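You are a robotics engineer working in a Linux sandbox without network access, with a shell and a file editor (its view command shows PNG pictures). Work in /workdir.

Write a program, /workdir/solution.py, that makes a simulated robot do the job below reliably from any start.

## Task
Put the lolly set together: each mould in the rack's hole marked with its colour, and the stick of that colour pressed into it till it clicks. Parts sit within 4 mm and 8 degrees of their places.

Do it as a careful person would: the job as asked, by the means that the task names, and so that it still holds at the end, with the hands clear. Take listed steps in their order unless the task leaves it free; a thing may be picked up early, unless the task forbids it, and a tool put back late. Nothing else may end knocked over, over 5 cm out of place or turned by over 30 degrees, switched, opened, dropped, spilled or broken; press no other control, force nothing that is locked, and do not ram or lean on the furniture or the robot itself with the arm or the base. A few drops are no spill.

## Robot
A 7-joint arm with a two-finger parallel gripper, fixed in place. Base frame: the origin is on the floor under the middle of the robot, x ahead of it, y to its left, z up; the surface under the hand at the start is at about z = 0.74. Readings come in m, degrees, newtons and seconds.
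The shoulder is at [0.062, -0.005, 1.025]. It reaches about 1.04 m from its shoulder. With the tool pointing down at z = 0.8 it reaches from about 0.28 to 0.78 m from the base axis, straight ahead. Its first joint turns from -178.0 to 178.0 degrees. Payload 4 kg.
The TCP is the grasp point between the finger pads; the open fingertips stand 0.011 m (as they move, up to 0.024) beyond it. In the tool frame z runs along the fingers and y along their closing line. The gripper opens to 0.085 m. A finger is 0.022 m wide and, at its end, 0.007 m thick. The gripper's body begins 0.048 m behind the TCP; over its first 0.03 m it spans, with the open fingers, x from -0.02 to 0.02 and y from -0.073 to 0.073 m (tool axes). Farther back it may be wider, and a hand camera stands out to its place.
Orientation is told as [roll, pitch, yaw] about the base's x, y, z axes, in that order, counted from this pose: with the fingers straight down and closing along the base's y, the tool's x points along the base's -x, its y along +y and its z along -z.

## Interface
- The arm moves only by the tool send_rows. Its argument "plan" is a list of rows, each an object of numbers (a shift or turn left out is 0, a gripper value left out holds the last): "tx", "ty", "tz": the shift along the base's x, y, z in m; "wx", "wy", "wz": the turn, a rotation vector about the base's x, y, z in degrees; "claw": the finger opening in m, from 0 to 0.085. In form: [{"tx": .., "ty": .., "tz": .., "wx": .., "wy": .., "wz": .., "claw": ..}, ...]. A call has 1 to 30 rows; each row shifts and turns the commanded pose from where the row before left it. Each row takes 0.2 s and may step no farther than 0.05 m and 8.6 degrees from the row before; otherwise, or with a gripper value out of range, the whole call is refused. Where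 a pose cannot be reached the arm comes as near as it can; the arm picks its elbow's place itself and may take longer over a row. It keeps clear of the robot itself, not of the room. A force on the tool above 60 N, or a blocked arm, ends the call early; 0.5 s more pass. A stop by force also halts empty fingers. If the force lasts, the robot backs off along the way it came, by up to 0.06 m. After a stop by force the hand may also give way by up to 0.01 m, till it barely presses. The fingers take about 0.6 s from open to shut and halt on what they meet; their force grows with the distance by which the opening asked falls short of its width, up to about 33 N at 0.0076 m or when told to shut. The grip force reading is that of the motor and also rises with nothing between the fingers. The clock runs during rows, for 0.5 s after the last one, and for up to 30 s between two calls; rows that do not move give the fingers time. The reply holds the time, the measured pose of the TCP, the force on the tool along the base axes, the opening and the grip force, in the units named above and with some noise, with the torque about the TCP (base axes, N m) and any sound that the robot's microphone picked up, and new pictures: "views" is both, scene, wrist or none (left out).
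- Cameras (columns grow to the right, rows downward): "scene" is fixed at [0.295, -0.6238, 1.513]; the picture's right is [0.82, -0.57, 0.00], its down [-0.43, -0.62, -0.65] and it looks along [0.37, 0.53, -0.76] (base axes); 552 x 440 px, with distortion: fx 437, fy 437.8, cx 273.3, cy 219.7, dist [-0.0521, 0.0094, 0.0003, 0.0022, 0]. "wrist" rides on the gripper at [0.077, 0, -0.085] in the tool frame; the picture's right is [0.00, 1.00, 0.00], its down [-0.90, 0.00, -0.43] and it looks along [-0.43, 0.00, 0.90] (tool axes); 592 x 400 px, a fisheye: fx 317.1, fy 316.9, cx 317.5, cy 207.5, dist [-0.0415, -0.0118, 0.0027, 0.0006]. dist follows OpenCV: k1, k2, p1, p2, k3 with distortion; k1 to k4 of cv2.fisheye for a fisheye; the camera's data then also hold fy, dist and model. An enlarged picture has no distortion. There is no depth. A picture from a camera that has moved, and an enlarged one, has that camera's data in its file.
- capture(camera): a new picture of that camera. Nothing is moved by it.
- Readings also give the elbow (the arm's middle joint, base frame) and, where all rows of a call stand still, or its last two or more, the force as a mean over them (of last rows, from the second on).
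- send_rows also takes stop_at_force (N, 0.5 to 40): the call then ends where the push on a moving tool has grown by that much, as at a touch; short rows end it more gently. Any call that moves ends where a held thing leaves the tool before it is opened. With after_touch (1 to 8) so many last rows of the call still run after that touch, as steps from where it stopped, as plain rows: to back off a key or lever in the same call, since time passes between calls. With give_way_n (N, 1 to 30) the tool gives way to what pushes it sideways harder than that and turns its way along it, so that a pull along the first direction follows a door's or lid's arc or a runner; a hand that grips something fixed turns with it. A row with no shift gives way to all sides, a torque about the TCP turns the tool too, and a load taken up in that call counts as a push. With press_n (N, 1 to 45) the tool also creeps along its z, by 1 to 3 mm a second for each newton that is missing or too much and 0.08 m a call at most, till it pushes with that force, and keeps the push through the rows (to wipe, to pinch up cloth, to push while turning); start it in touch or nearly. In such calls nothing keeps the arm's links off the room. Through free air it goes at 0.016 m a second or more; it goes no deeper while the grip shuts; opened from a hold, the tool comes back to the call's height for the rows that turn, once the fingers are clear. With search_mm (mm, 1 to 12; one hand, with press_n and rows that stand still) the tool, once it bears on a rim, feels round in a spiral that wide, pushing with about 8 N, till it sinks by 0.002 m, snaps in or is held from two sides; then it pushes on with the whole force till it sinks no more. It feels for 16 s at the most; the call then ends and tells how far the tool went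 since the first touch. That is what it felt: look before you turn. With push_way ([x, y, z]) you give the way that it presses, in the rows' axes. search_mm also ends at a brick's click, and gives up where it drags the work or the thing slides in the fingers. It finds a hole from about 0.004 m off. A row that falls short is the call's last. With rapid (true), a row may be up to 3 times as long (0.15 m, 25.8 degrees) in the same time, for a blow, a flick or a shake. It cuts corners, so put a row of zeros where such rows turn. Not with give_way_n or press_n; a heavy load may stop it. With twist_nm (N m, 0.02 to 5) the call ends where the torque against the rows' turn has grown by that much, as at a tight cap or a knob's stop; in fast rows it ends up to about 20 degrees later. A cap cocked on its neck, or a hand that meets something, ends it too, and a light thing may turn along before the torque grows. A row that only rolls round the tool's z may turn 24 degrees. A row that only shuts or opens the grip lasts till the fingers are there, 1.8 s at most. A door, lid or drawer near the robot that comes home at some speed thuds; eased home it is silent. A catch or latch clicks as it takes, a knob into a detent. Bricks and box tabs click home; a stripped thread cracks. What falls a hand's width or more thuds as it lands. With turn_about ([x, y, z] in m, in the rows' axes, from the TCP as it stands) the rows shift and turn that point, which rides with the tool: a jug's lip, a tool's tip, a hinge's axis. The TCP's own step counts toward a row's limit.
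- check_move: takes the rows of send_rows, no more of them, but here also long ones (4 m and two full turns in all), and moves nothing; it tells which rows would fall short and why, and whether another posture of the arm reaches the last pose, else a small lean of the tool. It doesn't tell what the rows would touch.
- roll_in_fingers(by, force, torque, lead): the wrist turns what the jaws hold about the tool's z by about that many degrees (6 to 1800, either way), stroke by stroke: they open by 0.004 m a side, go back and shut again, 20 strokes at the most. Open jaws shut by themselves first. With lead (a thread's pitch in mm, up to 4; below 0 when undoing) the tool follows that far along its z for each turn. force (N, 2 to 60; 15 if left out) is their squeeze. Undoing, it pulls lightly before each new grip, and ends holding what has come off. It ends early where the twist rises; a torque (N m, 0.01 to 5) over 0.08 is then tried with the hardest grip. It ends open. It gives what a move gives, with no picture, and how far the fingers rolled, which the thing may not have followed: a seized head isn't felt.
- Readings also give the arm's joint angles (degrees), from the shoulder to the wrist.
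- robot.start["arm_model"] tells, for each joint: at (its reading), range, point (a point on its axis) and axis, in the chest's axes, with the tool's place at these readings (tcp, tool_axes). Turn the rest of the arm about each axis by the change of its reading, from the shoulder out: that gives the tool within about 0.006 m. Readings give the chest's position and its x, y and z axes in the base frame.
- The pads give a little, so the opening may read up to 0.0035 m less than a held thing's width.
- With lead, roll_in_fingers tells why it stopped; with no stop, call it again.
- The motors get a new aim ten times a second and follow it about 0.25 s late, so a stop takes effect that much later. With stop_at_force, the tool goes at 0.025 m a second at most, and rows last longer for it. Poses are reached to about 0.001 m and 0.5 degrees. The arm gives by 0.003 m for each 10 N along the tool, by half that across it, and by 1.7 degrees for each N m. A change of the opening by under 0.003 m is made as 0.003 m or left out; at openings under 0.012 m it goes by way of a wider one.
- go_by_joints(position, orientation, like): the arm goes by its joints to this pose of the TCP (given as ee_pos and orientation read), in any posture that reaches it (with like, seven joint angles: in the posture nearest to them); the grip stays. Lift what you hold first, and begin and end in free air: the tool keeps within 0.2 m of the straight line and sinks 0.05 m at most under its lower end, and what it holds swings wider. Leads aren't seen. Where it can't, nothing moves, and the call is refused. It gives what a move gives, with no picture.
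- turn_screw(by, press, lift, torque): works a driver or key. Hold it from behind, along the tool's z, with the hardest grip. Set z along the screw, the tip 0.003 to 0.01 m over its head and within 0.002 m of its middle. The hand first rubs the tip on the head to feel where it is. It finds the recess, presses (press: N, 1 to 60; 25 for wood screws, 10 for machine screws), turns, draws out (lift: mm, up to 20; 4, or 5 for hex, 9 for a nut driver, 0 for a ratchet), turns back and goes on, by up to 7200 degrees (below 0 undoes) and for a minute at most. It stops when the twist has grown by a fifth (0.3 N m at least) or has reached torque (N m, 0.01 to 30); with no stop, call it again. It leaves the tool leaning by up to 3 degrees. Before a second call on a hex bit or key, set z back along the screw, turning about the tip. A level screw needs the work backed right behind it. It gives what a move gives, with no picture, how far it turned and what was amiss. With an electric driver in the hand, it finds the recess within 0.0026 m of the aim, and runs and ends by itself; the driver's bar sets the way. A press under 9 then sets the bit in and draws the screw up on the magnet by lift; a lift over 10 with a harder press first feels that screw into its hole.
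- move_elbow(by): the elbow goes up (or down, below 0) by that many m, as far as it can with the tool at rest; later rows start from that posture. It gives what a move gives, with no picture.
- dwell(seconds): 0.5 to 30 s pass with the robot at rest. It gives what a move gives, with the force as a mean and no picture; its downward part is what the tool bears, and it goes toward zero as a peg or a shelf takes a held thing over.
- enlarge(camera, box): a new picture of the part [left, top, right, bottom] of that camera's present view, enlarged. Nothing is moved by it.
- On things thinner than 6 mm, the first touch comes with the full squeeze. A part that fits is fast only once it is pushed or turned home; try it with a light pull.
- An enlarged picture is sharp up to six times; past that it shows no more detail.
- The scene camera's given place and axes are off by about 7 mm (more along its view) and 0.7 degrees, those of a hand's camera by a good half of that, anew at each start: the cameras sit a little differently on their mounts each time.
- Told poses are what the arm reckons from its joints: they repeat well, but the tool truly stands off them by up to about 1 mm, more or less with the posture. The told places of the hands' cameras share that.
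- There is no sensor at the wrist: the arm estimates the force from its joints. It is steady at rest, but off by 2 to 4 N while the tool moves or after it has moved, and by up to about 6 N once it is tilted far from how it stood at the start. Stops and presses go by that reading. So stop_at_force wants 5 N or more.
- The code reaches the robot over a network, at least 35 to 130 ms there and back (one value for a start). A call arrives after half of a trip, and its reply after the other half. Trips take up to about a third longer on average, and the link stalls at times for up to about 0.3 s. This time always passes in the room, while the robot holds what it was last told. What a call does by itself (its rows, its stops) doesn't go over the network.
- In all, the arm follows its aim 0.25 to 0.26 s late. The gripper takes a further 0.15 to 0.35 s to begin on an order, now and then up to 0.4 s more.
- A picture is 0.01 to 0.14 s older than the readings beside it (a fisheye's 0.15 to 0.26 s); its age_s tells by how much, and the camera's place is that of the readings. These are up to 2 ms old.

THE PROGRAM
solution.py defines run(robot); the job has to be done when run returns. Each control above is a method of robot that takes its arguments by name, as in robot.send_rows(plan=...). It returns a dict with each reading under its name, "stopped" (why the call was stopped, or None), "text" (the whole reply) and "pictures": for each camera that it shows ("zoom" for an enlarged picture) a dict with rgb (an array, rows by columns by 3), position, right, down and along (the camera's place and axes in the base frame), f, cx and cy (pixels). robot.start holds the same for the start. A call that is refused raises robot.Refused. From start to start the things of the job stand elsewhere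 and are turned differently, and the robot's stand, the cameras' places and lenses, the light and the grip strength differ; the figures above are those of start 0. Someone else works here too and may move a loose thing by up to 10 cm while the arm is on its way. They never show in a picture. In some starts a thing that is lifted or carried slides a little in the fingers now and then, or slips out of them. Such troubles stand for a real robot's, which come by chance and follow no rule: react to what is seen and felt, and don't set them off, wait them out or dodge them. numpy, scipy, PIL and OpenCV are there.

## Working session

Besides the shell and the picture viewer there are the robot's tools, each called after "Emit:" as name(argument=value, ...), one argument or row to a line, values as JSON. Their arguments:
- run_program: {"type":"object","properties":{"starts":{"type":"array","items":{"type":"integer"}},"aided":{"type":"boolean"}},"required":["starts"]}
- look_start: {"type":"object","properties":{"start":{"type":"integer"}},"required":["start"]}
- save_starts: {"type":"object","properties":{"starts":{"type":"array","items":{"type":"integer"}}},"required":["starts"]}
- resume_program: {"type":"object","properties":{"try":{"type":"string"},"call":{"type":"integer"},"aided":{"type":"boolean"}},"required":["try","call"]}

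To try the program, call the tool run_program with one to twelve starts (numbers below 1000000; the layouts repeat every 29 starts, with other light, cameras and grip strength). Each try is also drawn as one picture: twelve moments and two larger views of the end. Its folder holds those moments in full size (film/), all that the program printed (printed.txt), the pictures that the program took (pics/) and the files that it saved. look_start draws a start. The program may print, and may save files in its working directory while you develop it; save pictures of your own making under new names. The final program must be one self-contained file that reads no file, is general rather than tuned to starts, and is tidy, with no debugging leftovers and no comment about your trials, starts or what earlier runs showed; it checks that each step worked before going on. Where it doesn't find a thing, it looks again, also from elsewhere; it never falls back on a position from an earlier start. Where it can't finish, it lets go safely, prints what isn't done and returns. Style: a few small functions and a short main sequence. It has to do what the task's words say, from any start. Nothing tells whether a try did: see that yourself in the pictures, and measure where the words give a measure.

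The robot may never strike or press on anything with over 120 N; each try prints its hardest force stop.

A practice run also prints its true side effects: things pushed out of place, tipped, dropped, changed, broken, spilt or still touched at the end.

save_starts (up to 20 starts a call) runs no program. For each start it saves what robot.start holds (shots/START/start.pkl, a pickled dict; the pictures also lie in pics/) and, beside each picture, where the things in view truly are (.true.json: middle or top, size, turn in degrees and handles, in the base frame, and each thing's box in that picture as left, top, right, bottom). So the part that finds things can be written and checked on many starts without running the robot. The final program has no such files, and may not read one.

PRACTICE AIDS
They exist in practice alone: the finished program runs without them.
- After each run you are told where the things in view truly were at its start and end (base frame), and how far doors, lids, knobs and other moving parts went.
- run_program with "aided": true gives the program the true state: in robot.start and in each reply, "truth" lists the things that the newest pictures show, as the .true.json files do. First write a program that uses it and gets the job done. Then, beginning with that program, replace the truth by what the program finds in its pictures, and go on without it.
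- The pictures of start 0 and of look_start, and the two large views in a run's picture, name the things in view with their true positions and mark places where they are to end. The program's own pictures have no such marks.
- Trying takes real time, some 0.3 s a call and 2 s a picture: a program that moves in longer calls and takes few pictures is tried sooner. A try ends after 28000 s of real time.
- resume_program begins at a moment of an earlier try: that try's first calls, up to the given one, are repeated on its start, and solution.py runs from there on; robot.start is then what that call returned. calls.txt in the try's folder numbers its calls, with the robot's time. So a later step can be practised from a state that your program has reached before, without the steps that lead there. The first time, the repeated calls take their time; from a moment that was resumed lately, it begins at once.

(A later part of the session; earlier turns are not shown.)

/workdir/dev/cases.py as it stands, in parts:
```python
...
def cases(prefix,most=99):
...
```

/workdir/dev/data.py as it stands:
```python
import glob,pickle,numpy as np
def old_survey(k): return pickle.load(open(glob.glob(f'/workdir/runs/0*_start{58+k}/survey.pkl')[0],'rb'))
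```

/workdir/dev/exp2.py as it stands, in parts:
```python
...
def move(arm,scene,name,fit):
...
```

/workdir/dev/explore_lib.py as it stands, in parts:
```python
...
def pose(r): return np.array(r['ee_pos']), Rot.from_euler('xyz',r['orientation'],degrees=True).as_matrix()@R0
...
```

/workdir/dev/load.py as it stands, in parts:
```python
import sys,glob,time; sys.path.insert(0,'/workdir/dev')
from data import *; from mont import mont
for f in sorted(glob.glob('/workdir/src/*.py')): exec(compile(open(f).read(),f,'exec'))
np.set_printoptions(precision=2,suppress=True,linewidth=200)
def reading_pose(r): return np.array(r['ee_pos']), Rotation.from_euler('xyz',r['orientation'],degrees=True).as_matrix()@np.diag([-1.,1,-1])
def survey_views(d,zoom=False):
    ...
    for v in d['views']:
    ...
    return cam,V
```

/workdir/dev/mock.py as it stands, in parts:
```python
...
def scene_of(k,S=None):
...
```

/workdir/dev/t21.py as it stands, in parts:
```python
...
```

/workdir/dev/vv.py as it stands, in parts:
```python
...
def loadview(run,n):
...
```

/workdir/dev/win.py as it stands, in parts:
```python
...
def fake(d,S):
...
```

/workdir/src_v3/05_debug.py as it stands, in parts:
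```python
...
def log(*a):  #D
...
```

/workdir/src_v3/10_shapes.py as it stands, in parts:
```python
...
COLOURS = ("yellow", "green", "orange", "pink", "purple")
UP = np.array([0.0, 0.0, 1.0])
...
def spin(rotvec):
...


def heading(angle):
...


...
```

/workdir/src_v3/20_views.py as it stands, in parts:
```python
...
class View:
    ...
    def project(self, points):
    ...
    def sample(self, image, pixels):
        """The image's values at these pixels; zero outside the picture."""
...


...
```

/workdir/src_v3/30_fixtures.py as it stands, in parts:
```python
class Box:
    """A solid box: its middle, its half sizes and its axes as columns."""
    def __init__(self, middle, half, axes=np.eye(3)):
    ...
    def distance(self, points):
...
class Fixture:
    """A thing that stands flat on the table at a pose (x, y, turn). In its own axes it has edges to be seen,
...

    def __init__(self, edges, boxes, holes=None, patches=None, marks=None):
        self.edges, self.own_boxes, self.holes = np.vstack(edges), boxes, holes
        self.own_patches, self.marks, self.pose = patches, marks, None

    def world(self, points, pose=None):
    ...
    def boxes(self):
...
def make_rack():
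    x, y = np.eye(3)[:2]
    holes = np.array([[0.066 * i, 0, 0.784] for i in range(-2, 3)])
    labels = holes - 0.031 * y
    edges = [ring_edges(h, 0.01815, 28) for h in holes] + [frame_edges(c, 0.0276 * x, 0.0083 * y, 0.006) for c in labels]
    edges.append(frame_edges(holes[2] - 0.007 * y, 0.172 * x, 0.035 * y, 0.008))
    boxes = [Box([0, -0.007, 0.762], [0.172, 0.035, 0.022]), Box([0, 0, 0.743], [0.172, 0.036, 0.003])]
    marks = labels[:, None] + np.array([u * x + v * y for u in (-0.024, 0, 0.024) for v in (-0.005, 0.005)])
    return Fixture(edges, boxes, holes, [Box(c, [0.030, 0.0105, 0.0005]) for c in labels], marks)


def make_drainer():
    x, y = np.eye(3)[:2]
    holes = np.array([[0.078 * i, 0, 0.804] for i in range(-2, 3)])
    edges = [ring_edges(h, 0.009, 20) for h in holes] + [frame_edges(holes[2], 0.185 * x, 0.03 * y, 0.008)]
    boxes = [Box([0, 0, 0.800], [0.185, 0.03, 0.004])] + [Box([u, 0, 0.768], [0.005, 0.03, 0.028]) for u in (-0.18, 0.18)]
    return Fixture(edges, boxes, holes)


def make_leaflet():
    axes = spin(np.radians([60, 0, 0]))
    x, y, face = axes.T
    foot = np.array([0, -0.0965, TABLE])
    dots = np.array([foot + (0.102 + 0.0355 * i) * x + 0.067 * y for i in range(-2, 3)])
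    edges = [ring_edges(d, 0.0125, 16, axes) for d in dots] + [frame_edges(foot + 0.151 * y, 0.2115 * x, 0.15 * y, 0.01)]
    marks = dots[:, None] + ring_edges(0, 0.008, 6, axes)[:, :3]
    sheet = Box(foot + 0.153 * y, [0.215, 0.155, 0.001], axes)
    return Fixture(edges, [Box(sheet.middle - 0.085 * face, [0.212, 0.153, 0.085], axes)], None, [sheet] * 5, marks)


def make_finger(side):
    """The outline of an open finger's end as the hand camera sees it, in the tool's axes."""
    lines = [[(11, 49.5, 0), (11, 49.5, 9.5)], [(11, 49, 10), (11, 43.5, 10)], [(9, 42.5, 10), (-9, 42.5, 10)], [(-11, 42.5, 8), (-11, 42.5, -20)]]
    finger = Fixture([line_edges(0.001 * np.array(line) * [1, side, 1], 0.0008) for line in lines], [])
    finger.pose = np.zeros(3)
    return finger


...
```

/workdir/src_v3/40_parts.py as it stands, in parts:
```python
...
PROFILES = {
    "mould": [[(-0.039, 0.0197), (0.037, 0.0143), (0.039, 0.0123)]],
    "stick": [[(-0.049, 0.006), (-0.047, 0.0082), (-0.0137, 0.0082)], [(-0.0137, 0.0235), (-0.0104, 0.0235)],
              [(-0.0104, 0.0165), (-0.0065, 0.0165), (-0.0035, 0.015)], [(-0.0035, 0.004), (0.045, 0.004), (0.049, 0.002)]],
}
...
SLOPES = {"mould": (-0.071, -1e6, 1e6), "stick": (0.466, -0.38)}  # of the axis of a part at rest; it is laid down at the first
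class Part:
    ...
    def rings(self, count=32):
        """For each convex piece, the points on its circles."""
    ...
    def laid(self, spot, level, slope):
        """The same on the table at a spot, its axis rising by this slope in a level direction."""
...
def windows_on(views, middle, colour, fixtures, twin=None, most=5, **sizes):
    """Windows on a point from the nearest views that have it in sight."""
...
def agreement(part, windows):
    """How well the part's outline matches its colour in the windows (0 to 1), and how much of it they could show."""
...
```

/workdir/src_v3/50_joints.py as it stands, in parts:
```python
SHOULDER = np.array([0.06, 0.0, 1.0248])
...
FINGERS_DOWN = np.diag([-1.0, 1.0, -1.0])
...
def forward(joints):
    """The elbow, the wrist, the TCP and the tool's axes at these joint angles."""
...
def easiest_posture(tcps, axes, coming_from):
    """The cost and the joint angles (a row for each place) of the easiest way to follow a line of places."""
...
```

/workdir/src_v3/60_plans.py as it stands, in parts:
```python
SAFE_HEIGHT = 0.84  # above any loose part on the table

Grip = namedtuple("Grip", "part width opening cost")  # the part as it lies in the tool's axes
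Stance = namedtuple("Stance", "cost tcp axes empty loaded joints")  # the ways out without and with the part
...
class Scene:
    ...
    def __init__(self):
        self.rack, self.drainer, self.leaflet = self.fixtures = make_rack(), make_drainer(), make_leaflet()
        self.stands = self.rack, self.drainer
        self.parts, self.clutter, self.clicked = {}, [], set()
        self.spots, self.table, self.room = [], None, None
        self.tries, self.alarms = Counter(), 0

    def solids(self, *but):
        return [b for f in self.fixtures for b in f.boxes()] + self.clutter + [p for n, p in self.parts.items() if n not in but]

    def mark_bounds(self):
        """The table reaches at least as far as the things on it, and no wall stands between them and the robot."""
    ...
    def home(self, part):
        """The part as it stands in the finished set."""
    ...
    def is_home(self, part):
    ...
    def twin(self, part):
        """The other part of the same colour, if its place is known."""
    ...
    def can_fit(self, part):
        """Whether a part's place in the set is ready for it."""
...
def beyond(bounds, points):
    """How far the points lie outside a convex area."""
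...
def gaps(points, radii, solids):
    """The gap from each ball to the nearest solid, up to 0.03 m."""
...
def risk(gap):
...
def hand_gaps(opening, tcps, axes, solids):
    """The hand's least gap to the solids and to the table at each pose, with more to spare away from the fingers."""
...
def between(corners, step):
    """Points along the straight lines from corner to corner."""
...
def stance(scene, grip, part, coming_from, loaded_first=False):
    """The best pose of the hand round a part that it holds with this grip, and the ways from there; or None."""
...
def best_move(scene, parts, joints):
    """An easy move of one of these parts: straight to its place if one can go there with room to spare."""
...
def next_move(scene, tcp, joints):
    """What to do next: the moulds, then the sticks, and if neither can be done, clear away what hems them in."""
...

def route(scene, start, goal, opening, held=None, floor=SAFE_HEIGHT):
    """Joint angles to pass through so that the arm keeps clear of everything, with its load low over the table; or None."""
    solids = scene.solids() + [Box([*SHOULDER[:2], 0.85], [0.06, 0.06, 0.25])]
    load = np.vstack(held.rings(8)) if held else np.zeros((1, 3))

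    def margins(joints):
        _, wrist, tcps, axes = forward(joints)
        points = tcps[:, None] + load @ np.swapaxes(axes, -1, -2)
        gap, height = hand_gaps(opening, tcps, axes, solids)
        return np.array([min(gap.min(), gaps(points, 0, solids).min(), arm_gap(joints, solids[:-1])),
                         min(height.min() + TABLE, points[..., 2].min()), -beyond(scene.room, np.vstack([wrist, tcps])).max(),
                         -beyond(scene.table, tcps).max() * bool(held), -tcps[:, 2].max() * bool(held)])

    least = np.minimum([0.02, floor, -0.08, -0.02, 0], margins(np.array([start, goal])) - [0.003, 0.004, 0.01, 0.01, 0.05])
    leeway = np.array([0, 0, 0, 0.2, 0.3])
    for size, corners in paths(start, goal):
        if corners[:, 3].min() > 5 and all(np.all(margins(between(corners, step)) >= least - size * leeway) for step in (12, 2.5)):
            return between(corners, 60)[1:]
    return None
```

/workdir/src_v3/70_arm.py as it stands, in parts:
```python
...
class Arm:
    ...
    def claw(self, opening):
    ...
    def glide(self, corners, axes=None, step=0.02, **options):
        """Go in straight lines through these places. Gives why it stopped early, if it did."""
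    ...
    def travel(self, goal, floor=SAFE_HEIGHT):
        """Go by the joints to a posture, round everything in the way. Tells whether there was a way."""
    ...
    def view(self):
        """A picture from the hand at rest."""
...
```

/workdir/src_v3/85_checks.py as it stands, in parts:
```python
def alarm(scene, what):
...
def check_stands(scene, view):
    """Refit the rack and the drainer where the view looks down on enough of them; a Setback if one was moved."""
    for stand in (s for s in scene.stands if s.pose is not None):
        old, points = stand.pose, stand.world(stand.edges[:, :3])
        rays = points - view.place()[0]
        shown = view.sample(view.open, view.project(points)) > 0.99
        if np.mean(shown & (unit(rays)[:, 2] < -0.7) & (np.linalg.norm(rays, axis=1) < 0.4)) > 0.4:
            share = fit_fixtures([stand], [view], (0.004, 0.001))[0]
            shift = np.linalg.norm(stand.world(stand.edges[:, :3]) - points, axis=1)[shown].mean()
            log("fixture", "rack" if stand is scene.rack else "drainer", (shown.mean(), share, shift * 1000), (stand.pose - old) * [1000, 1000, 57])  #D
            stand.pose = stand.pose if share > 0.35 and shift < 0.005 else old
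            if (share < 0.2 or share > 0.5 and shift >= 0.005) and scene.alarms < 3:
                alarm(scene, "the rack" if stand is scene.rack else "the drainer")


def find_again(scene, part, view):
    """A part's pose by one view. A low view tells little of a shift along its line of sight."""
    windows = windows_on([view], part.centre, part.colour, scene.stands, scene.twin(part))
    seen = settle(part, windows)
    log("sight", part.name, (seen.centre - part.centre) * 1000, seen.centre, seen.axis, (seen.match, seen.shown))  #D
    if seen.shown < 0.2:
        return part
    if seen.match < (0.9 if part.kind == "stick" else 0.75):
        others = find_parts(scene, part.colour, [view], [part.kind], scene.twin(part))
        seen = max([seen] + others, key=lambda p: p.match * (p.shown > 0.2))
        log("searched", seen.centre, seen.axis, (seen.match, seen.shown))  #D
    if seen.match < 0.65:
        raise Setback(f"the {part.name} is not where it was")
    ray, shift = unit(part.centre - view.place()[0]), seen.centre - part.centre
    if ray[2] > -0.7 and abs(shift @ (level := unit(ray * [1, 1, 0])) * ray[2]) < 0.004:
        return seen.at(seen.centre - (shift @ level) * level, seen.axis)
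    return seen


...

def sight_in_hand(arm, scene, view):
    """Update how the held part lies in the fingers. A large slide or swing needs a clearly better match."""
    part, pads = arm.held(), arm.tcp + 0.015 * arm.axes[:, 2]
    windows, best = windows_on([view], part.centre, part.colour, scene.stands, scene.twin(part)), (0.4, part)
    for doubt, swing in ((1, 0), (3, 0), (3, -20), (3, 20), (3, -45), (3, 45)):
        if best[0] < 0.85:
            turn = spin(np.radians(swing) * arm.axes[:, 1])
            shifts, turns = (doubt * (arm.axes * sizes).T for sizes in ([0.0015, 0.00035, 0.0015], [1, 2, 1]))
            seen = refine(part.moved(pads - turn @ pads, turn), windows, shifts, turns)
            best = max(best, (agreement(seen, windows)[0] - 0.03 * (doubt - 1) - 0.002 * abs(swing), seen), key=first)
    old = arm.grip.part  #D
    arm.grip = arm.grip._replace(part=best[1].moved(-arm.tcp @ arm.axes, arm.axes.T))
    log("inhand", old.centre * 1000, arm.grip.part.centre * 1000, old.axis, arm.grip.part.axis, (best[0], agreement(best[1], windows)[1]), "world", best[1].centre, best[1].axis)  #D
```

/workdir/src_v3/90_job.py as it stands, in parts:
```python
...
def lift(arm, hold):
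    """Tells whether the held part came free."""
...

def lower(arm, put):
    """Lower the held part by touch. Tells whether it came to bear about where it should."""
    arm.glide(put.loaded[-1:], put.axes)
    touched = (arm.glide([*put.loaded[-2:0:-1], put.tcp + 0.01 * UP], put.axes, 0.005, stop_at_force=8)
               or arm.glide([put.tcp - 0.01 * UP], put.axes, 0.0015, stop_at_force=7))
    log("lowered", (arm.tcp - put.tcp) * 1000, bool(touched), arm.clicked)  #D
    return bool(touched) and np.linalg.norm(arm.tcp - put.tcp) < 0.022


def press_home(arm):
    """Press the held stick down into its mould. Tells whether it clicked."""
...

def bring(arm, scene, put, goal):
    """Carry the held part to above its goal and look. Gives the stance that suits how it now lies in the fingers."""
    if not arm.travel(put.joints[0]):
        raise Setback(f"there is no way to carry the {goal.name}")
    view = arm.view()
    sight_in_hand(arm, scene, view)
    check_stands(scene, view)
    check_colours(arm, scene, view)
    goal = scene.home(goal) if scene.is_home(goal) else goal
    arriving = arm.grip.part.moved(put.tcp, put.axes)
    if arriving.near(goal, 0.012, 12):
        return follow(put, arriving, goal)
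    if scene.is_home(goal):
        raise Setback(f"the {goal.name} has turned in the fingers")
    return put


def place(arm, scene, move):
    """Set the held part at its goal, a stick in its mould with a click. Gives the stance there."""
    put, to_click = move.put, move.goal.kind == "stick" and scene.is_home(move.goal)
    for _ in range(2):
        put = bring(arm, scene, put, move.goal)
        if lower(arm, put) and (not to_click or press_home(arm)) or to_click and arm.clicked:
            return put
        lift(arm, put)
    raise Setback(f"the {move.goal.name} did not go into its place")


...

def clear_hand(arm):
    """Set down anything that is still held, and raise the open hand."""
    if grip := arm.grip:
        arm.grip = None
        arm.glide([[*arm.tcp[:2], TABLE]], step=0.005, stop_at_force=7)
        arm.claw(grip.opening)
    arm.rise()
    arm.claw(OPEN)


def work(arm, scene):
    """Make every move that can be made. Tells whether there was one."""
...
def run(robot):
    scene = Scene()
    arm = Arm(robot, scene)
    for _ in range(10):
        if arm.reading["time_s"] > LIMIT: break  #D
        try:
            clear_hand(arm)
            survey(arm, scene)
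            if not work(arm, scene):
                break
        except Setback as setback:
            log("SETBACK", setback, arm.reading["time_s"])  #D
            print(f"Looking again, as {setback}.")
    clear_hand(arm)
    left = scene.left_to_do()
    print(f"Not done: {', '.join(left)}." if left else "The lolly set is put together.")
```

View /workdir/dev/a.png

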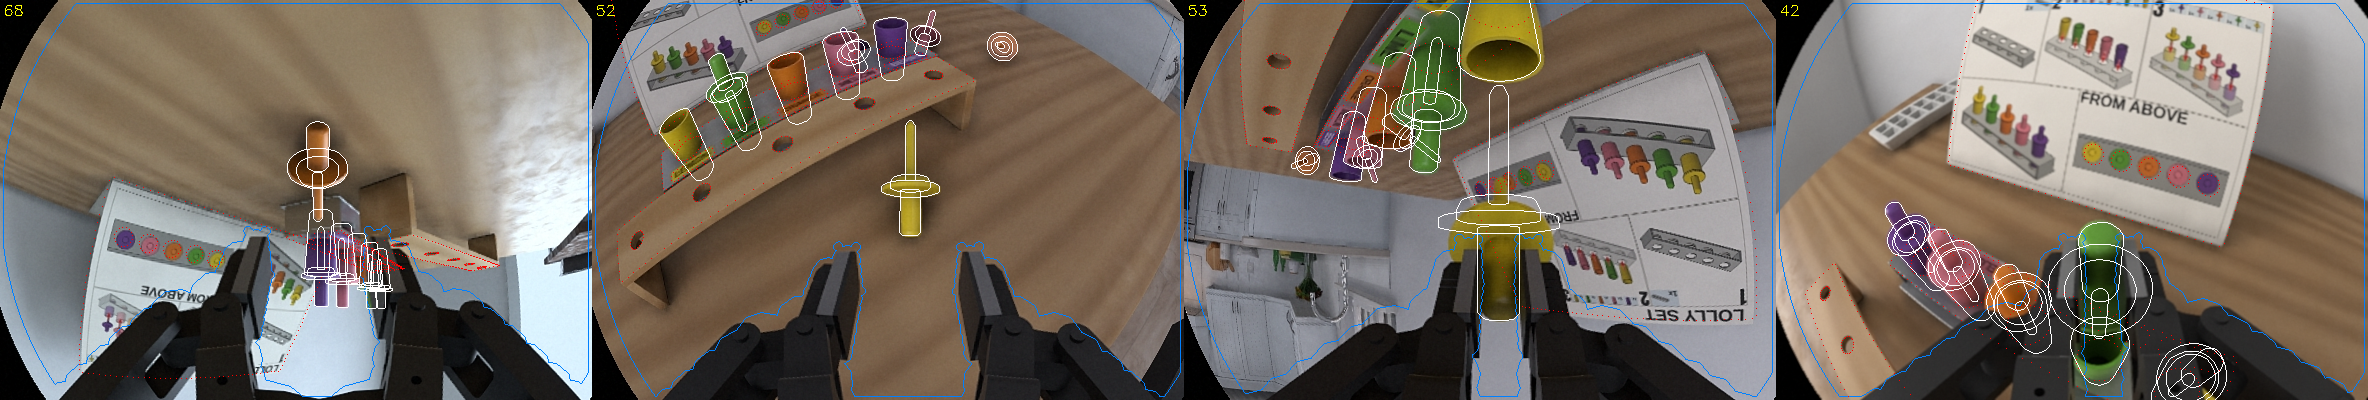

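```bash
cd /workdir && export OMP_NUM_THREADS=1; cat > dev/t22.py <<'E'
"""in-hand: nominal vs fit, lateral error of the leading end, by gain"""
from cases import *
from win import fake
import load as L
def one(c):
    k,run,n,name,t,T=c
    if k!='i': return
    d,v,S,held=loadview(run,n); L.log=lambda *x:None; a=fake(d,S)
    if held.axis[2]>-.97: return
    W=windows_on([v],held.centre,held.colour,S.stands,S.twin(held)); sight_in_hand(a,S,v); f=a.held(); tc=np.array(t['centre'])
    return run[-3:],n,held.kind,agreement(held,W)[0],agreement(f,W)[0],np.linalg.norm((held.centre-tc)[:2])*1e3,np.linalg.norm((f.centre-tc)[:2])*1e3,t['tilt'],np.degrees(np.arccos(-held.axis[2])),np.degrees(np.arccos(-f.axis[2])),np.linalg.norm((f.centre+.039*f.axis*(f.kind=='mould')-held.centre-.039*held.axis*(f.kind=='mould'))[:2])*1e3
if __name__=='__main__':
    from multiprocessing import Pool
    R=[r for r in Pool(2).map(one,cases('016')+cases('017')) if r]; pickle.dump(R,open('/tmp/t22.pkl','wb'))
    for kind in PROFILES:
        A=np.array([r[3:] for r in R if r[2]==kind]); g=A[:,1]-A[:,0]; print(kind,len(A))
        for lo,hi in ((-1,.02),(.02,.04),(.04,.06),(.06,.09),(.09,.13),(.13,1)):
            B=A[(g>=lo)&(g<hi)]
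            if len(B): print(f" gain {lo}..{hi} n{len(B)} nominal err {B[:,2].mean():.1f}/{B[:,2].max():.1f} fit err {B[:,3].mean():.1f}/{B[:,3].max():.1f} | tilt err nom {np.abs(B[:,4]-B[:,5]).max():.1f} fit {np.abs(B[:,4]-B[:,6]).max():.1f} tipshift {B[:,7].mean():.1f}/{B[:,7].max():.1f}")
E
timeout 570 python3 dev/t22.py
```

```text
mould 124
 gain -1..0.02 n61 nominal err 0.9/3.0 fit err 1.1/3.8 | tilt err nom 4.6 fit 5.9 tipshift 0.6/1.8
 gain 0.02..0.04 n40 nominal err 0.9/2.5 fit err 1.0/2.5 | tilt err nom 0.9 fit 2.9 tipshift 1.0/3.3
 gain 0.04..0.06 n16 nominal err 1.1/3.3 fit err 1.0/2.6 | tilt err nom 3.7 fit 5.0 tipshift 1.3/5.3
 gain 0.06..0.09 n7 nominal err 1.1/1.7 fit err 1.1/1.7 | tilt err nom 1.0 fit 4.5 tipshift 1.1/3.1
stick 108
 gain -1..0.02 n61 nominal err 0.9/2.5 fit err 0.9/2.3 | tilt err nom 3.0 fit 2.5 tipshift 0.2/0.9
 gain 0.02..0.04 n21 nominal err 0.9/2.6 fit err 0.8/2.1 | tilt err nom 0.9 fit 1.0 tipshift 0.6/1.5
 gain 0.04..0.06 n6 nominal err 0.8/1.8 fit err 0.8/1.3 | tilt err nom 1.0 fit 1.3 tipshift 0.7/1.4
 gain 0.06..0.09 n10 nominal err 1.0/2.4 fit err 1.3/1.9 | tilt err nom 4.9 fit 3.2 tipshift 0.9/1.7
 gain 0.09..0.13 n6 nominal err 0.9/2.0 fit err 1.0/1.8 | tilt err nom 0.9 fit 1.4 tipshift 0.8/1.4
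 gain 0.13..1 n4 nominal err 24.0/35.0 fit err 4.3/9.9 | tilt err nom 163.9 fit 157.1 tipshift 20.3/26.9
```

```bash
cd /workdir && export OMP_NUM_THREADS=1; python3 - <<'E'
p='src/85_checks.py'; s=open(p).read()
s=s.replace('''def sight_in_hand(arm, scene, view):
    """Update how the held part lies in the fingers. A large slide or swing needs a clearly better match."""''','''def sight_in_hand(arm, scene, view, trust):
    """Update how the held part lies in the fingers. A new pose must match better by `trust`, a far one by more."""''')
s=s.replace('''    windows, best = windows_on([view], part.centre, part.colour, scene.stands, scene.twin(part)), (0.4, part)
''','''    windows = windows_on([view], part.centre, part.colour, scene.stands, scene.twin(part))
    best = max(agreement(part, windows)[0] + trust, 0.4), part
''').replace("if best[0] < 0.85:","if best[0] < 0.92:").replace("0.03 * (doubt - 1) - 0.002 * abs(swing)","0.015 * (doubt - 1) - 0.001 * abs(swing)")
s=s.replace("shown = view.sample(view.open, view.project(points)) > 0.99","shown = view.sample(view.bare, view.project(points)) > 0.99").replace("< 0.4)) > 0.4:","< 0.4)) > 0.35:")
open(p,'w').write(s)
p='src/90_job.py'; s=open(p).read()
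s=s.replace('''def lower(arm, put):
    """Lower the held part by touch. Tells whether it came to bear about where it should."""''','''def lower(arm, put, slack=0.022):
    """Lower the held part by touch. Tells whether it came to bear about where it should."""''').replace("np.linalg.norm(arm.tcp - put.tcp) < 0.022","np.linalg.norm(arm.tcp - put.tcp) < slack")
s=s.replace("def bring(arm, scene, put, goal):","def bring(arm, scene, put, goal, trust):").replace("sight_in_hand(arm, scene, view)","sight_in_hand(arm, scene, view, trust)")
s=s.replace('''has turned in the fingers")
    return put
''','''has turned in the fingers")
    anew = stance(scene, arm.grip, goal, arm.joints, loaded_first=True)
    log("ANEW", bool(anew))  #D
    return anew if anew and arm.travel(anew.joints[0]) else put
''')
a=s.index("    put, to_click = move.put"); b=s.index("            return put\n        lift(arm, put)")
s=s[:a]+'''    put, fitting = move.put, scene.is_home(move.goal)
    for trust in (0.09, 0.0):
        put = bring(arm, scene, put, move.goal, trust)
        bears = lower(arm, put, 0.022 if fitting else 0.05)
        if arm.clicked or bears and (not fitting or move.goal.kind == "mould" or press_home(arm)):
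'''+s[b:]
open(p,'w').write(s)
E
sed -i 's/sight_in_hand(a,S,v)/sight_in_hand(a,S,v,.09)/' dev/t21.py dev/t22.py dev/win.py
cat > dev/t23.py <<'E'
from cases import *
from win import fake
import load as L
def one(c):
    k,run,n,name,t,T=c
    if k!='i': return
    d,v,S,held=loadview(run,n); L.log=lambda *x:None; a=fake(d,S); sight_in_hand(a,S,v,.09); f=a.held(); tc=np.array(t['centre'])
    e0,e1=np.linalg.norm(held.centre-tc)*1e3,np.linalg.norm(f.centre-tc)*1e3; ti=lambda p:np.degrees(np.arccos(-p.axis[2]))
    if e0>6 or e1>5 or abs(ti(f)-t['tilt'])>7: return f"{run[-3:]} {n} {held.kind} nom {e0:.0f} fit {e1:.0f} tilt true {t['tilt']} nom {ti(held):.0f} fit {ti(f):.0f}"
if __name__=='__main__':
    from multiprocessing import Pool
    print('\n'.join(r for r in Pool(2).map(one,sum([cases(p) for p in sys.argv[1:]],[])) if r))
E
timeout 570 python3 dev/t23.py 016 017
```

```text
146 16 mould nom 6 fit 6 tilt true 2 nom 2 fit 2
146 29 stick nom 9 fit 5 tilt true 131 nom 115 fit 134
151 50 stick nom 32 fit 6 tilt true 45 nom 0 fit 21
151 51 stick nom 78 fit 32 tilt true 164 nom 0 fit 7
158 66 stick nom 6 fit 6 tilt true 113 nom 115 fit 115
166 30 stick nom 7 fit 1 tilt true 120 nom 115 fit 118
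186 31 stick nom 6 fit 6 tilt true 124 nom 115 fit 115
186 54 stick nom 13 fit 4 tilt true 157 nom 115 fit 157
190 39 stick nom 19 fit 3 tilt true 161 nom 115 fit 160
193 28 mould nom 1 fit 7 tilt true 86 nom 86 fit 60
193 53 stick nom 28 fit 2 tilt true 46 nom 0 fit 47
193 63 stick nom 1 fit 1 tilt true 107 nom 115 fit 115
196 25 mould nom 5 fit 5 tilt true 1 nom 0 fit 0
196 36 stick nom 24 fit 8 tilt true 170 nom 115 fit 163
196 37 stick nom 7 fit 7 tilt true 170 nom 163 fit 163
196 55 stick nom 25 fit 7 tilt true 167 nom 115 fit 164
196 56 stick nom 8 fit 8 tilt true 167 nom 164 fit 164
196 69 stick nom 38 fit 4 tilt true 55 nom 0 fit 42
```

```bash
cd /workdir && python3 dev/win.py 017_start193:28 017_start196:69 016_start151:50; grep -A1 "^  view 28 " runs/017_start193/log.txt | cut -c1-200
```

```text
(np.float32(0.61985475), np.float32(0.9192408)) (np.float32(0.76239467), np.float32(0.90208155))
(np.float32(0.03163883), np.float32(0.12598187)) (np.float32(0.27451426), np.float32(0.097117536))
(np.float32(0.6227294), np.float32(0.36116537)) (np.float32(0.94414383), np.float32(0.46061963))
  view 28 cpu 86
inhand [-27.       0.      14.7537] [-21.5214   1.129   13.0325] [-1.  0.  0.] [-0.892   0.089   0.4432] [0.7 0.9] world [0.4425 0.4747 0.8591] [-0.5863  0.6352 -0.5028]
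```

View /workdir/dev/a.png

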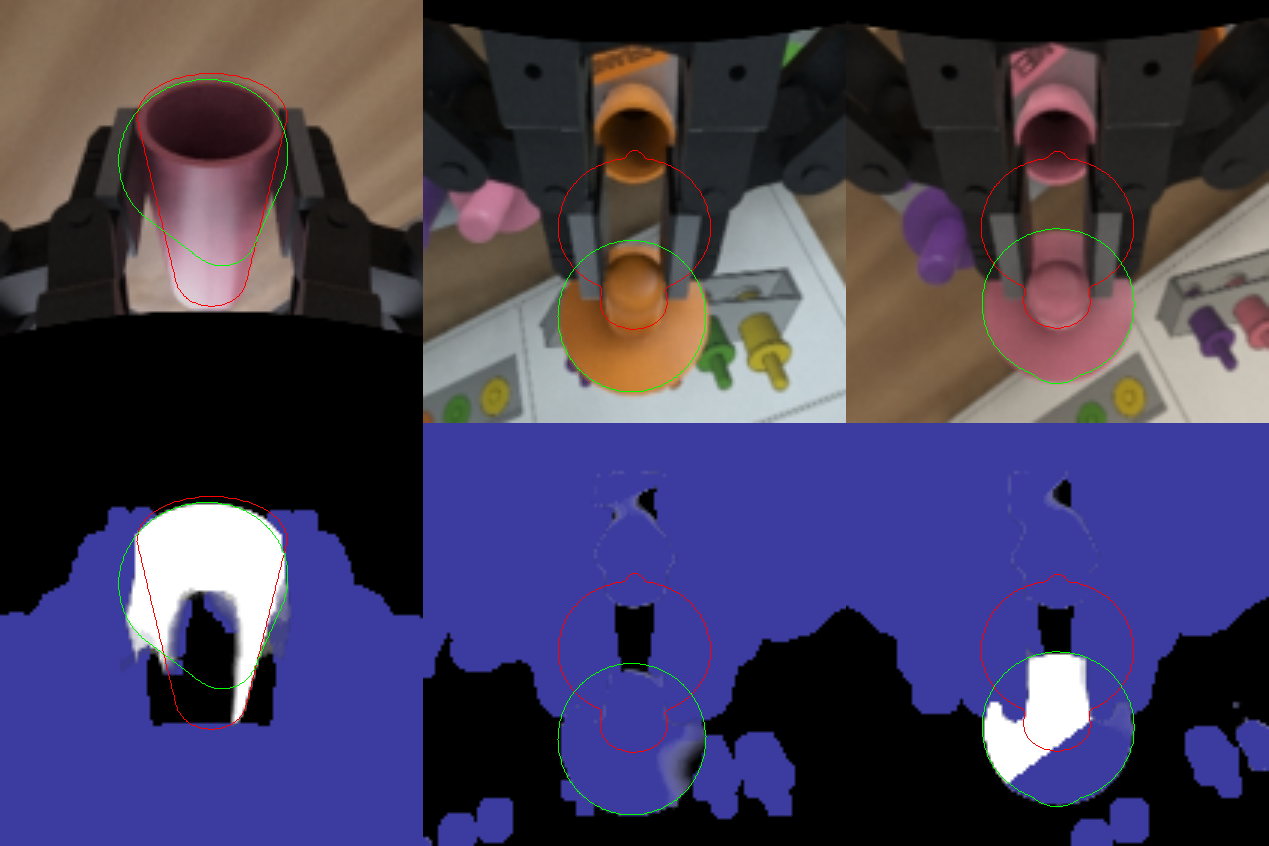

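```bash
cd /workdir && export OMP_NUM_THREADS=1; cat > dev/t24.py <<'E'
"""planner Monte Carlo: one dropped part among a nearly finished set"""
from mock import *
def trial(seed):
    rng=np.random.default_rng(seed); k=seed%29; S=scene_of(k); L.log=lambda *a:None
    c=COLOURS[rng.integers(5)]; kind='stick' if rng.random()<.75 else 'mould'; name=f'{c} {kind}'
    for n,p in sorted(S.parts.items()):
        if n!=name and (p.kind=='mould' or kind=='stick'): S.parts[n]=S.home(p); S.clicked|={p.colour} if p.kind=='stick' else set()
    p0=S.parts[name]; home=S.home(p0).centre
    while True:
        spot=p0.centre+rng.random()*(home-p0.centre)+np.r_[rng.normal(size=2)*.06,0]; slope=SLOPES[kind][rng.integers(2) if kind=='stick' else 0]
        p=p0.laid(spot,heading(rng.random()*6.283),slope)
        if gaps(np.vstack(p.rings(16)),0,S.solids(name)).min()>0.001 and gaps(np.linspace(p.centre-.04*p.axis,p.centre+.04*p.axis,9),0,S.solids(name)).min()>.004: break
    S.parts[name]=p; S.mark_bounds(); q=np.array([0,15,0,85,0,80,0.]); hist=[]; ok=False
    for i in range(6):
        m=next_move(S,forward(q)[2],q) if kind=='stick' else best_move(S,[S.parts[name]],q) or next_move(S,forward(q)[2],q)
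        if not m: break
        S.tries.update([m.goal.name,(m.goal.name,m.grip.part)]); hist.append(round(m.cost)); S.parts[m.goal.name]=m.goal; q=m.put.joints[-1]
        if m.goal.name==name and S.is_home(m.goal): ok=True; break
    loc=lambda f:((p.centre-np.r_[f.pose[:2],0])@spin(f.pose[2]*UP))[:2]*1e3
    return ok,seed,k,kind,slope,hist,loc(S.rack).round(),loc(S.drainer).round(),np.linalg.norm((p.centre-SHOULDER)[:2]).round(2),p.centre,p.axis
if __name__=='__main__':
    from multiprocessing import Pool
    a,b=map(int,sys.argv[1:3]); t0=time.time(); R=[]
    for r in Pool(2).imap_unordered(trial,range(a,b)):
        R.append(r)
        if not r[0]: print(*r[1:9],flush=True)
        if time.time()-t0>530: break
    print(len(R),sum(r[0] for r in R),Counter(len(r[5]) for r in R if r[0])); pickle.dump(R,open('/tmp/t24.pkl','wb'))
E
timeout 578 python3 dev/t24.py 0 240
```

```text
8 8 mould -0.071 [6, 4, 1, 1, 1, 1] [ 88. 122.] [62. -6.] 0.55
5 5 mould -0.071 [7, 1, 1, 1, 1, 1] [   9. -105.] [ 3. -8.] 0.51
10 10 stick -0.38 [] [108. 152.] [92. 14.] 0.43
11 11 stick 0.466 [] [-33. -90.] [ 15. -23.] 0.5
15 15 mould -0.071 [5, 1, 1, 1, 1, 1] [-158.  -64.] [188. -74.] 0.56
28 28 mould -0.071 [6, 5, 1, 1, 1, 1] [ -5. -79.] [  6. -60.] 0.51
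34 5 mould -0.071 [7, 1, 1, 1, 1, 1] [-130.  -92.] [139. -40.] 0.51
45 16 stick 0.466 [] [  56. -117.] [-24.  -6.] 0.56
48 19 stick -0.38 [] [-175. -102.] [132.  -1.] 0.54
50 21 mould -0.071 [5, 1, 1, 1, 1, 1] [-173.  -58.] [238. -79.] 0.53
54 25 stick -0.38 [] [-111.  -91.] [ 65. -11.] 0.51
56 27 stick -0.38 [] [  51. -122.] [-51.  15.] 0.42
67 9 stick 0.466 [] [ -66. -129.] [ 82. -22.] 0.5
69 11 stick -0.38 [] [ -8. -78.] [-10. -34.] 0.52
71 13 stick 0.466 [] [-82. -72.] [ 78. -33.] 0.57
73 15 stick 0.466 [] [-112. -138.] [133.  -7.] 0.48
83 25 stick -0.38 [] [ -38. -134.] [-14.  20.] 0.49
84 26 mould -0.071 [6, 3, 1, 1, 1, 1] [-106.  174.] [27. 41.] 0.5
88 1 stick -0.38 [] [ 106. -130.] [-62.  24.] 0.45
87 0 mould -0.071 [6, 4, 1, 1, 1, 1] [ -6. -82.] [ 23. -17.] 0.5
89 2 mould -0.071 [5, 4, 1, 1, 1, 1] [ -96. -167.] [96. 60.] 0.42
101 14 stick -0.38 [] [-31.  56.] [  79. -282.] 0.79
102 15 stick 0.466 [] [ 49. -93.] [-21. -73.] 0.56
104 17 stick 0.466 [] [118.  71.] [ 82. -56.] 0.62
114 27 stick -0.38 [] [ 15. -62.] [-15. -45.] 0.49
109 22 mould -0.071 [6, 3, 1, 1, 1, 1] [  33. -114.] [-37. -28.] 0.51
116 0 mould -0.071 [6, 3, 5, 1, 1, 1] [-63. -96.] [81. -5.] 0.48
122 6 stick -0.38 [] [ -22. -138.] [105.   9.] 0.53
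118 2 mould -0.071 [6, 4, 1, 1, 1, 1] [-282. -119.] [281.  12.] 0.48
127 11 stick 0.466 [] [ 22. -83.] [-39. -30.] 0.52
126 10 mould -0.071 [8, 4, 1, 1, 1, 1] [  0. -69.] [ -49. -187.] 0.64
133 17 stick 0.466 [] [153.  70.] [116. -51.] 0.62
135 19 stick -0.38 [] [-132.  -83.] [ 90. -21.] 0.53
136 20 stick -0.38 [] [ -43. -143.] [-51. -16.] 0.52
138 22 mould -0.071 [6, 3, 1, 1, 1, 1] [  29. -174.] [-14.  27.] 0.46
144 28 stick -0.38 [] [-146. -102.] [145. -25.] 0.48
143 27 mould -0.071 [4, 1, 1, 1, 1, 1] [ 11. -75.] [-11. -32.] 0.47
160 15 stick -0.38 [] [  50. -162.] [-31.  -5.] 0.49
158 13 mould -0.071 [9, 3, 1, 1, 1, 1] [ 16. -82.] [-21. -27.] 0.57
162 17 stick 0.466 [] [111. 121.] [65. -8.] 0.57
165 20 stick 0.466 [] [ -38. -169.] [-66.   6.] 0.51
166 21 stick -0.38 [] [ -3. -74.] [ 69. -51.] 0.51
168 23 stick 0.466 [] [-104. -124.] [84. -4.] 0.49
177 3 stick 0.466 [] [-13. -72.] [ 22. -30.] 0.52
171 26 mould -0.071 [6, 3, 1, 1, 1, 1] [-44. 150.] [71. -8.] 0.55
182 8 stick -0.38 [] [-35. 126.] [-61. -13.] 0.54
189 15 stick 0.466 [] [ -52. -163.] [70. 10.] 0.46
208 5 stick -0.38 [] [ 131. -123.] [-115.   27.] 0.54
197 23 mould -0.071 [6, 4, 1, 1, 1, 1] [ -9. -95.] [-14. -20.] 0.54
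220 17 stick -0.38 [] [-13. 144.] [-61.  -7.] 0.58
222 19 stick 0.466 [] [  73. -105.] [-116.    2.] 0.47
224 21 stick -0.38 [] [ -52. -150.] [124.  21.] 0.43
226 23 stick 0.466 [] [ 20. -93.] [-43. -19.] 0.55
230 27 stick 0.466 [] [-29. -88.] [ 29. -19.] 0.47
232 0 stick 0.466 [] [ 136. -107.] [-117.   12.] 0.53
235 3 stick -0.38 [] [101. -92.] [-92.  -8.] 0.53
238 6 mould -0.071 [5, 1, 1, 1, 4, 1] [ 106. -135.] [-22.  19.] 0.53
240 183 Counter({1: 103, 2: 80})
```

```bash
cd /workdir && export OMP_NUM_THREADS=1; cat > dev/t25.py <<'E'
from t24 import *
import t24
nm,bm=next_move,best_move
def show(f):
    def g(S,*a):
        m=f(S,*a); print(f.__name__, m and (m.goal.name,round(m.cost,1),m.goal.centre,m.goal.axis,S.is_home(m.goal),S.can_fit(m.goal))); return m
    return g
t24.next_move,t24.best_move=show(nm),show(bm)
trial(int(sys.argv[1]))
E
python3 dev/t25.py 87
```

```text
best_move None
next_move ('purple stick', np.float64(6.1), array([0.7 , 0.24, 0.77]), array([-0.09,  0.9 ,  0.42]), np.False_, True)
best_move None
next_move ('purple stick', np.float64(4.0), array([ 0.63, -0.25,  0.81]), array([-0., -0., -1.]), np.True_, True)
best_move None
next_move ('purple stick', np.float64(1.0), array([ 0.63, -0.25,  0.81]), array([-0., -0., -1.]), np.True_, True)
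best_move None
next_move ('purple stick', np.float64(0.9), array([ 0.63, -0.25,  0.81]), array([-0., -0., -1.]), np.True_, True)
best_move None
next_move ('purple stick', np.float64(0.9), array([ 0.63, -0.25,  0.81]), array([-0., -0., -1.]), np.True_, True)
best_move None
next_move ('purple stick', np.float64(1.2), array([ 0.63, -0.25,  0.81]), array([-0., -0., -1.]), np.True_, True)
```

```bash
cd /workdir && export OMP_NUM_THREADS=1; python3 - <<'E'
p='src/30_fixtures.py'; s=open(p).read()
s=s.replace('''    def __init__(self, edges, boxes, holes=None, patches=None, marks=None):
        self.edges, self.own_boxes, self.holes = np.vstack(edges), boxes, holes''','''    def __init__(self, name, edges, boxes, holes=None, patches=None, marks=None):
        self.name, self.edges, self.own_boxes, self.holes = name, np.vstack(edges), boxes, holes''')
s=s.replace("return Fixture(edges, boxes, holes, [Box",'return Fixture("rack", edges, boxes, holes, [Box').replace("return Fixture(edges, boxes, holes)",'return Fixture("drainer", edges, boxes, holes)')
s=s.replace("return Fixture(edges, [Box(sheet",'return Fixture("leaflet", edges, [Box(sheet').replace("finger = Fixture([",'finger = Fixture("finger", [')
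open(p,'w').write(s)
p='src/85_checks.py'; s=open(p).read()
s=s.replace('alarm(scene, "the rack" if stand is scene.rack else "the drainer")','alarm(scene, f"the {stand.name}")')
open(p,'w').write(s)
p='src/60_plans.py'; s=open(p).read()
s=s.replace("        self.tries, self.alarms = Counter(), 0\n","        self.tries, self.alarms, self.slides = Counter(), 0, []\n")
s=s.replace('''        return [b for f in self.fixtures for b in f.boxes()] + self.clutter + [p for n, p in self.parts.items() if n not in but]''','''        boxes = [box for f in self.fixtures if f.name not in but for box in f.boxes()]
        return boxes + self.clutter + [p for p in self.parts.values() if p.name not in but]''')
s=s.replace('''def route(scene,''','''def drainer_shift(scene):
    """How to slide the drainer: back to where it stood, or else, once, off a part that it hems in; or None."""
    drainer = scene.drainer
    if scene.slides or drainer.pose is None:
        return -sum(scene.slides) if np.linalg.norm(sum(scene.slides)) > 0.015 else None
    loose = [p for p in scene.parts.values() if not scene.is_home(p)]
    if any(drainer.boxes()[0].distance(p.centre) < 0.08 for p in loose):
        away = heading(drainer.pose[2] + np.pi / 2)
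        away *= np.sign(away[:2] @ (drainer.pose - scene.rack.pose)[:2])
        edges = drainer.world(drainer.edges[:, :3])
        return next((far * away for far in (0.11, 0.09, 0.07) if beyond(scene.table, edges + far * away).max() < 0.04), 0.05 * away)
    return None


def plan_slide(scene, shift, joints):
    """The easiest way to take the drainer across its top and slide it: a cost, corners, the tool's axes, joint angles."""
    ways = []
    for along, turn in product((0, 0.033, -0.033, 0.066, -0.066), (0, np.pi)):
        axes = spin((scene.drainer.pose[2] + turn) * UP) @ FINGERS_DOWN
        corners = scene.drainer.world(np.array([along, 0, 0.812])) + np.array([0.08 * UP, 0 * UP, shift, shift + 0.08 * UP])
        ease, postures_on_way = easiest_posture(corners, axes, joints)
        gap = hand_gaps(ASTRIDE, between(corners, 0.01), axes, scene.solids("drainer"))[0].min()
        ways.append((ease + risk(gap) + 10 * abs(along), corners, axes, postures_on_way))
    return min(ways, key=first)


def route(scene,''')
s=s.replace('''SAFE_HEIGHT = 0.84  # above any loose part on the table
''','''SAFE_HEIGHT = 0.84  # above any loose part on the table
ASTRIDE = 0.074  # the opening for the drainer's top
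''')
open(p,'w').write(s)
p='src/90_job.py'; s=open(p).read()
s=s.replace('''def clear_hand(arm):''','''def slide_drainer(arm, scene):
    """Slide the drainer aside or back, if that is called for. Tells whether it was."""
    if (shift := drainer_shift(scene)) is None:
        return False
    cost, corners, axes, joints = plan_slide(scene, shift, arm.joints)
    log("SLIDE", shift, cost)  #D
    arm.claw(ASTRIDE)
    if np.isinf(cost) or not arm.travel(joints[0]):
        return False
    check_stands(scene, arm.view())
    if not arm.glide(corners[:2], axes, 0.005, stop_at_force=10):
        arm.claw(0.0)
        if abs(arm.width - 0.06) < 0.006:
            start = arm.tcp
            arm.glide(corners[2:3], axes, 0.005, stop_at_force=15)
            scene.slides.append((arm.tcp - start) * [1, 1, 0])
            scene.drainer.pose = scene.drainer.pose + scene.slides[-1]
        arm.claw(ASTRIDE)
    arm.glide([[*arm.tcp[:2], corners[3, 2]]])
    return True


def clear_hand(arm):''')
s=s.replace("for _ in range(10):","for _ in range(16):").replace("if not work(arm, scene):","if not (work(arm, scene) or slide_drainer(arm, scene)):")
open(p,'w').write(s)
p='dev/t24.py'; s=open(p).read()
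s=s.replace('''        m=next_move(S,forward(q)[2],q) if kind=='stick' else best_move(S,[S.parts[name]],q) or next_move(S,forward(q)[2],q)
        if not m: break
''','''        m=best_move(S,[S.parts[name]],q)
        if not m:
            sh=drainer_shift(S)
            if sh is None or S.slides: break
            c_=plan_slide(S,sh,q)[0]; hist.append(f'slide{np.linalg.norm(sh)*100:.0f}/{c_:.0f}')
            if np.isinf(c_): break
            S.slides.append(sh); S.drainer.pose=S.drainer.pose+sh; continue
''').replace("    loc=lambda","    if ok and S.slides:\n        c_=plan_slide(S,drainer_shift(S),q)[0]; ok=np.isfinite(c_); hist.append(f'back{c_:.0f}')\n    S.drainer.pose=S.drainer.pose-sum(S.slides)\n    loc=lambda")
s=s.replace("range(a,b))","range(a,b) if b else [r[1] for r in pickle.load(open('/tmp/t24_old.pkl','rb')) if not r[0]])").replace("if not r[0]: print","if not r[0]: print")
open(p,'w').write(s)
E
cp /tmp/t24.pkl /tmp/t24_old.pkl; timeout 578 python3 dev/t24.py 0 0; python3 -c "
import pickle
from collections import Counter
print(Counter(h for r in pickle.load(open('/tmp/t24.pkl','rb')) for h in r[5] if isinstance(h,str)))"
```

```text
8 8 mould -0.071 ['slide7/1'] [ 88. 122.] [62. -6.] 0.55
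50 21 mould -0.071 ['slide5/1'] [-173.  -58.] [238. -79.] 0.53
84 26 mould -0.071 ['slide11/0'] [-106.  174.] [27. 41.] 0.5
87 0 mould -0.071 ['slide5/0'] [ -6. -82.] [ 23. -17.] 0.5
89 2 mould -0.071 ['slide7/0'] [ -96. -167.] [96. 60.] 0.42
101 14 stick -0.38 [] [-31.  56.] [  79. -282.] 0.79
116 0 mould -0.071 ['slide5/0'] [-63. -96.] [81. -5.] 0.48
118 2 mould -0.071 ['slide7/0'] [-282. -119.] [281.  12.] 0.48
126 10 mould -0.071 ['slide5/1'] [  0. -69.] [ -49. -187.] 0.64
143 27 mould -0.071 ['slide5/1'] [ 11. -75.] [-11. -32.] 0.47
208 5 stick -0.38 ['slide5/0'] [ 131. -123.] [-115.   27.] 0.54
197 23 mould -0.071 ['slide5/0'] [ -9. -95.] [-14. -20.] 0.54
230 27 stick 0.466 ['slide5/0'] [-29. -88.] [ 29. -19.] 0.47
235 3 stick -0.38 ['slide5/0'] [101. -92.] [-92.  -8.] 0.53
57 43 Counter({4: 24, 3: 19})
Counter({'back0': 27, 'slide5/0': 19, 'back1': 16, 'slide7/0': 13, 'slide11/0': 8, 'slide9/0': 7, 'slide5/1': 4, 'slide7/1': 3, 'slide11/1': 1, 'slide9/1': 1})
```

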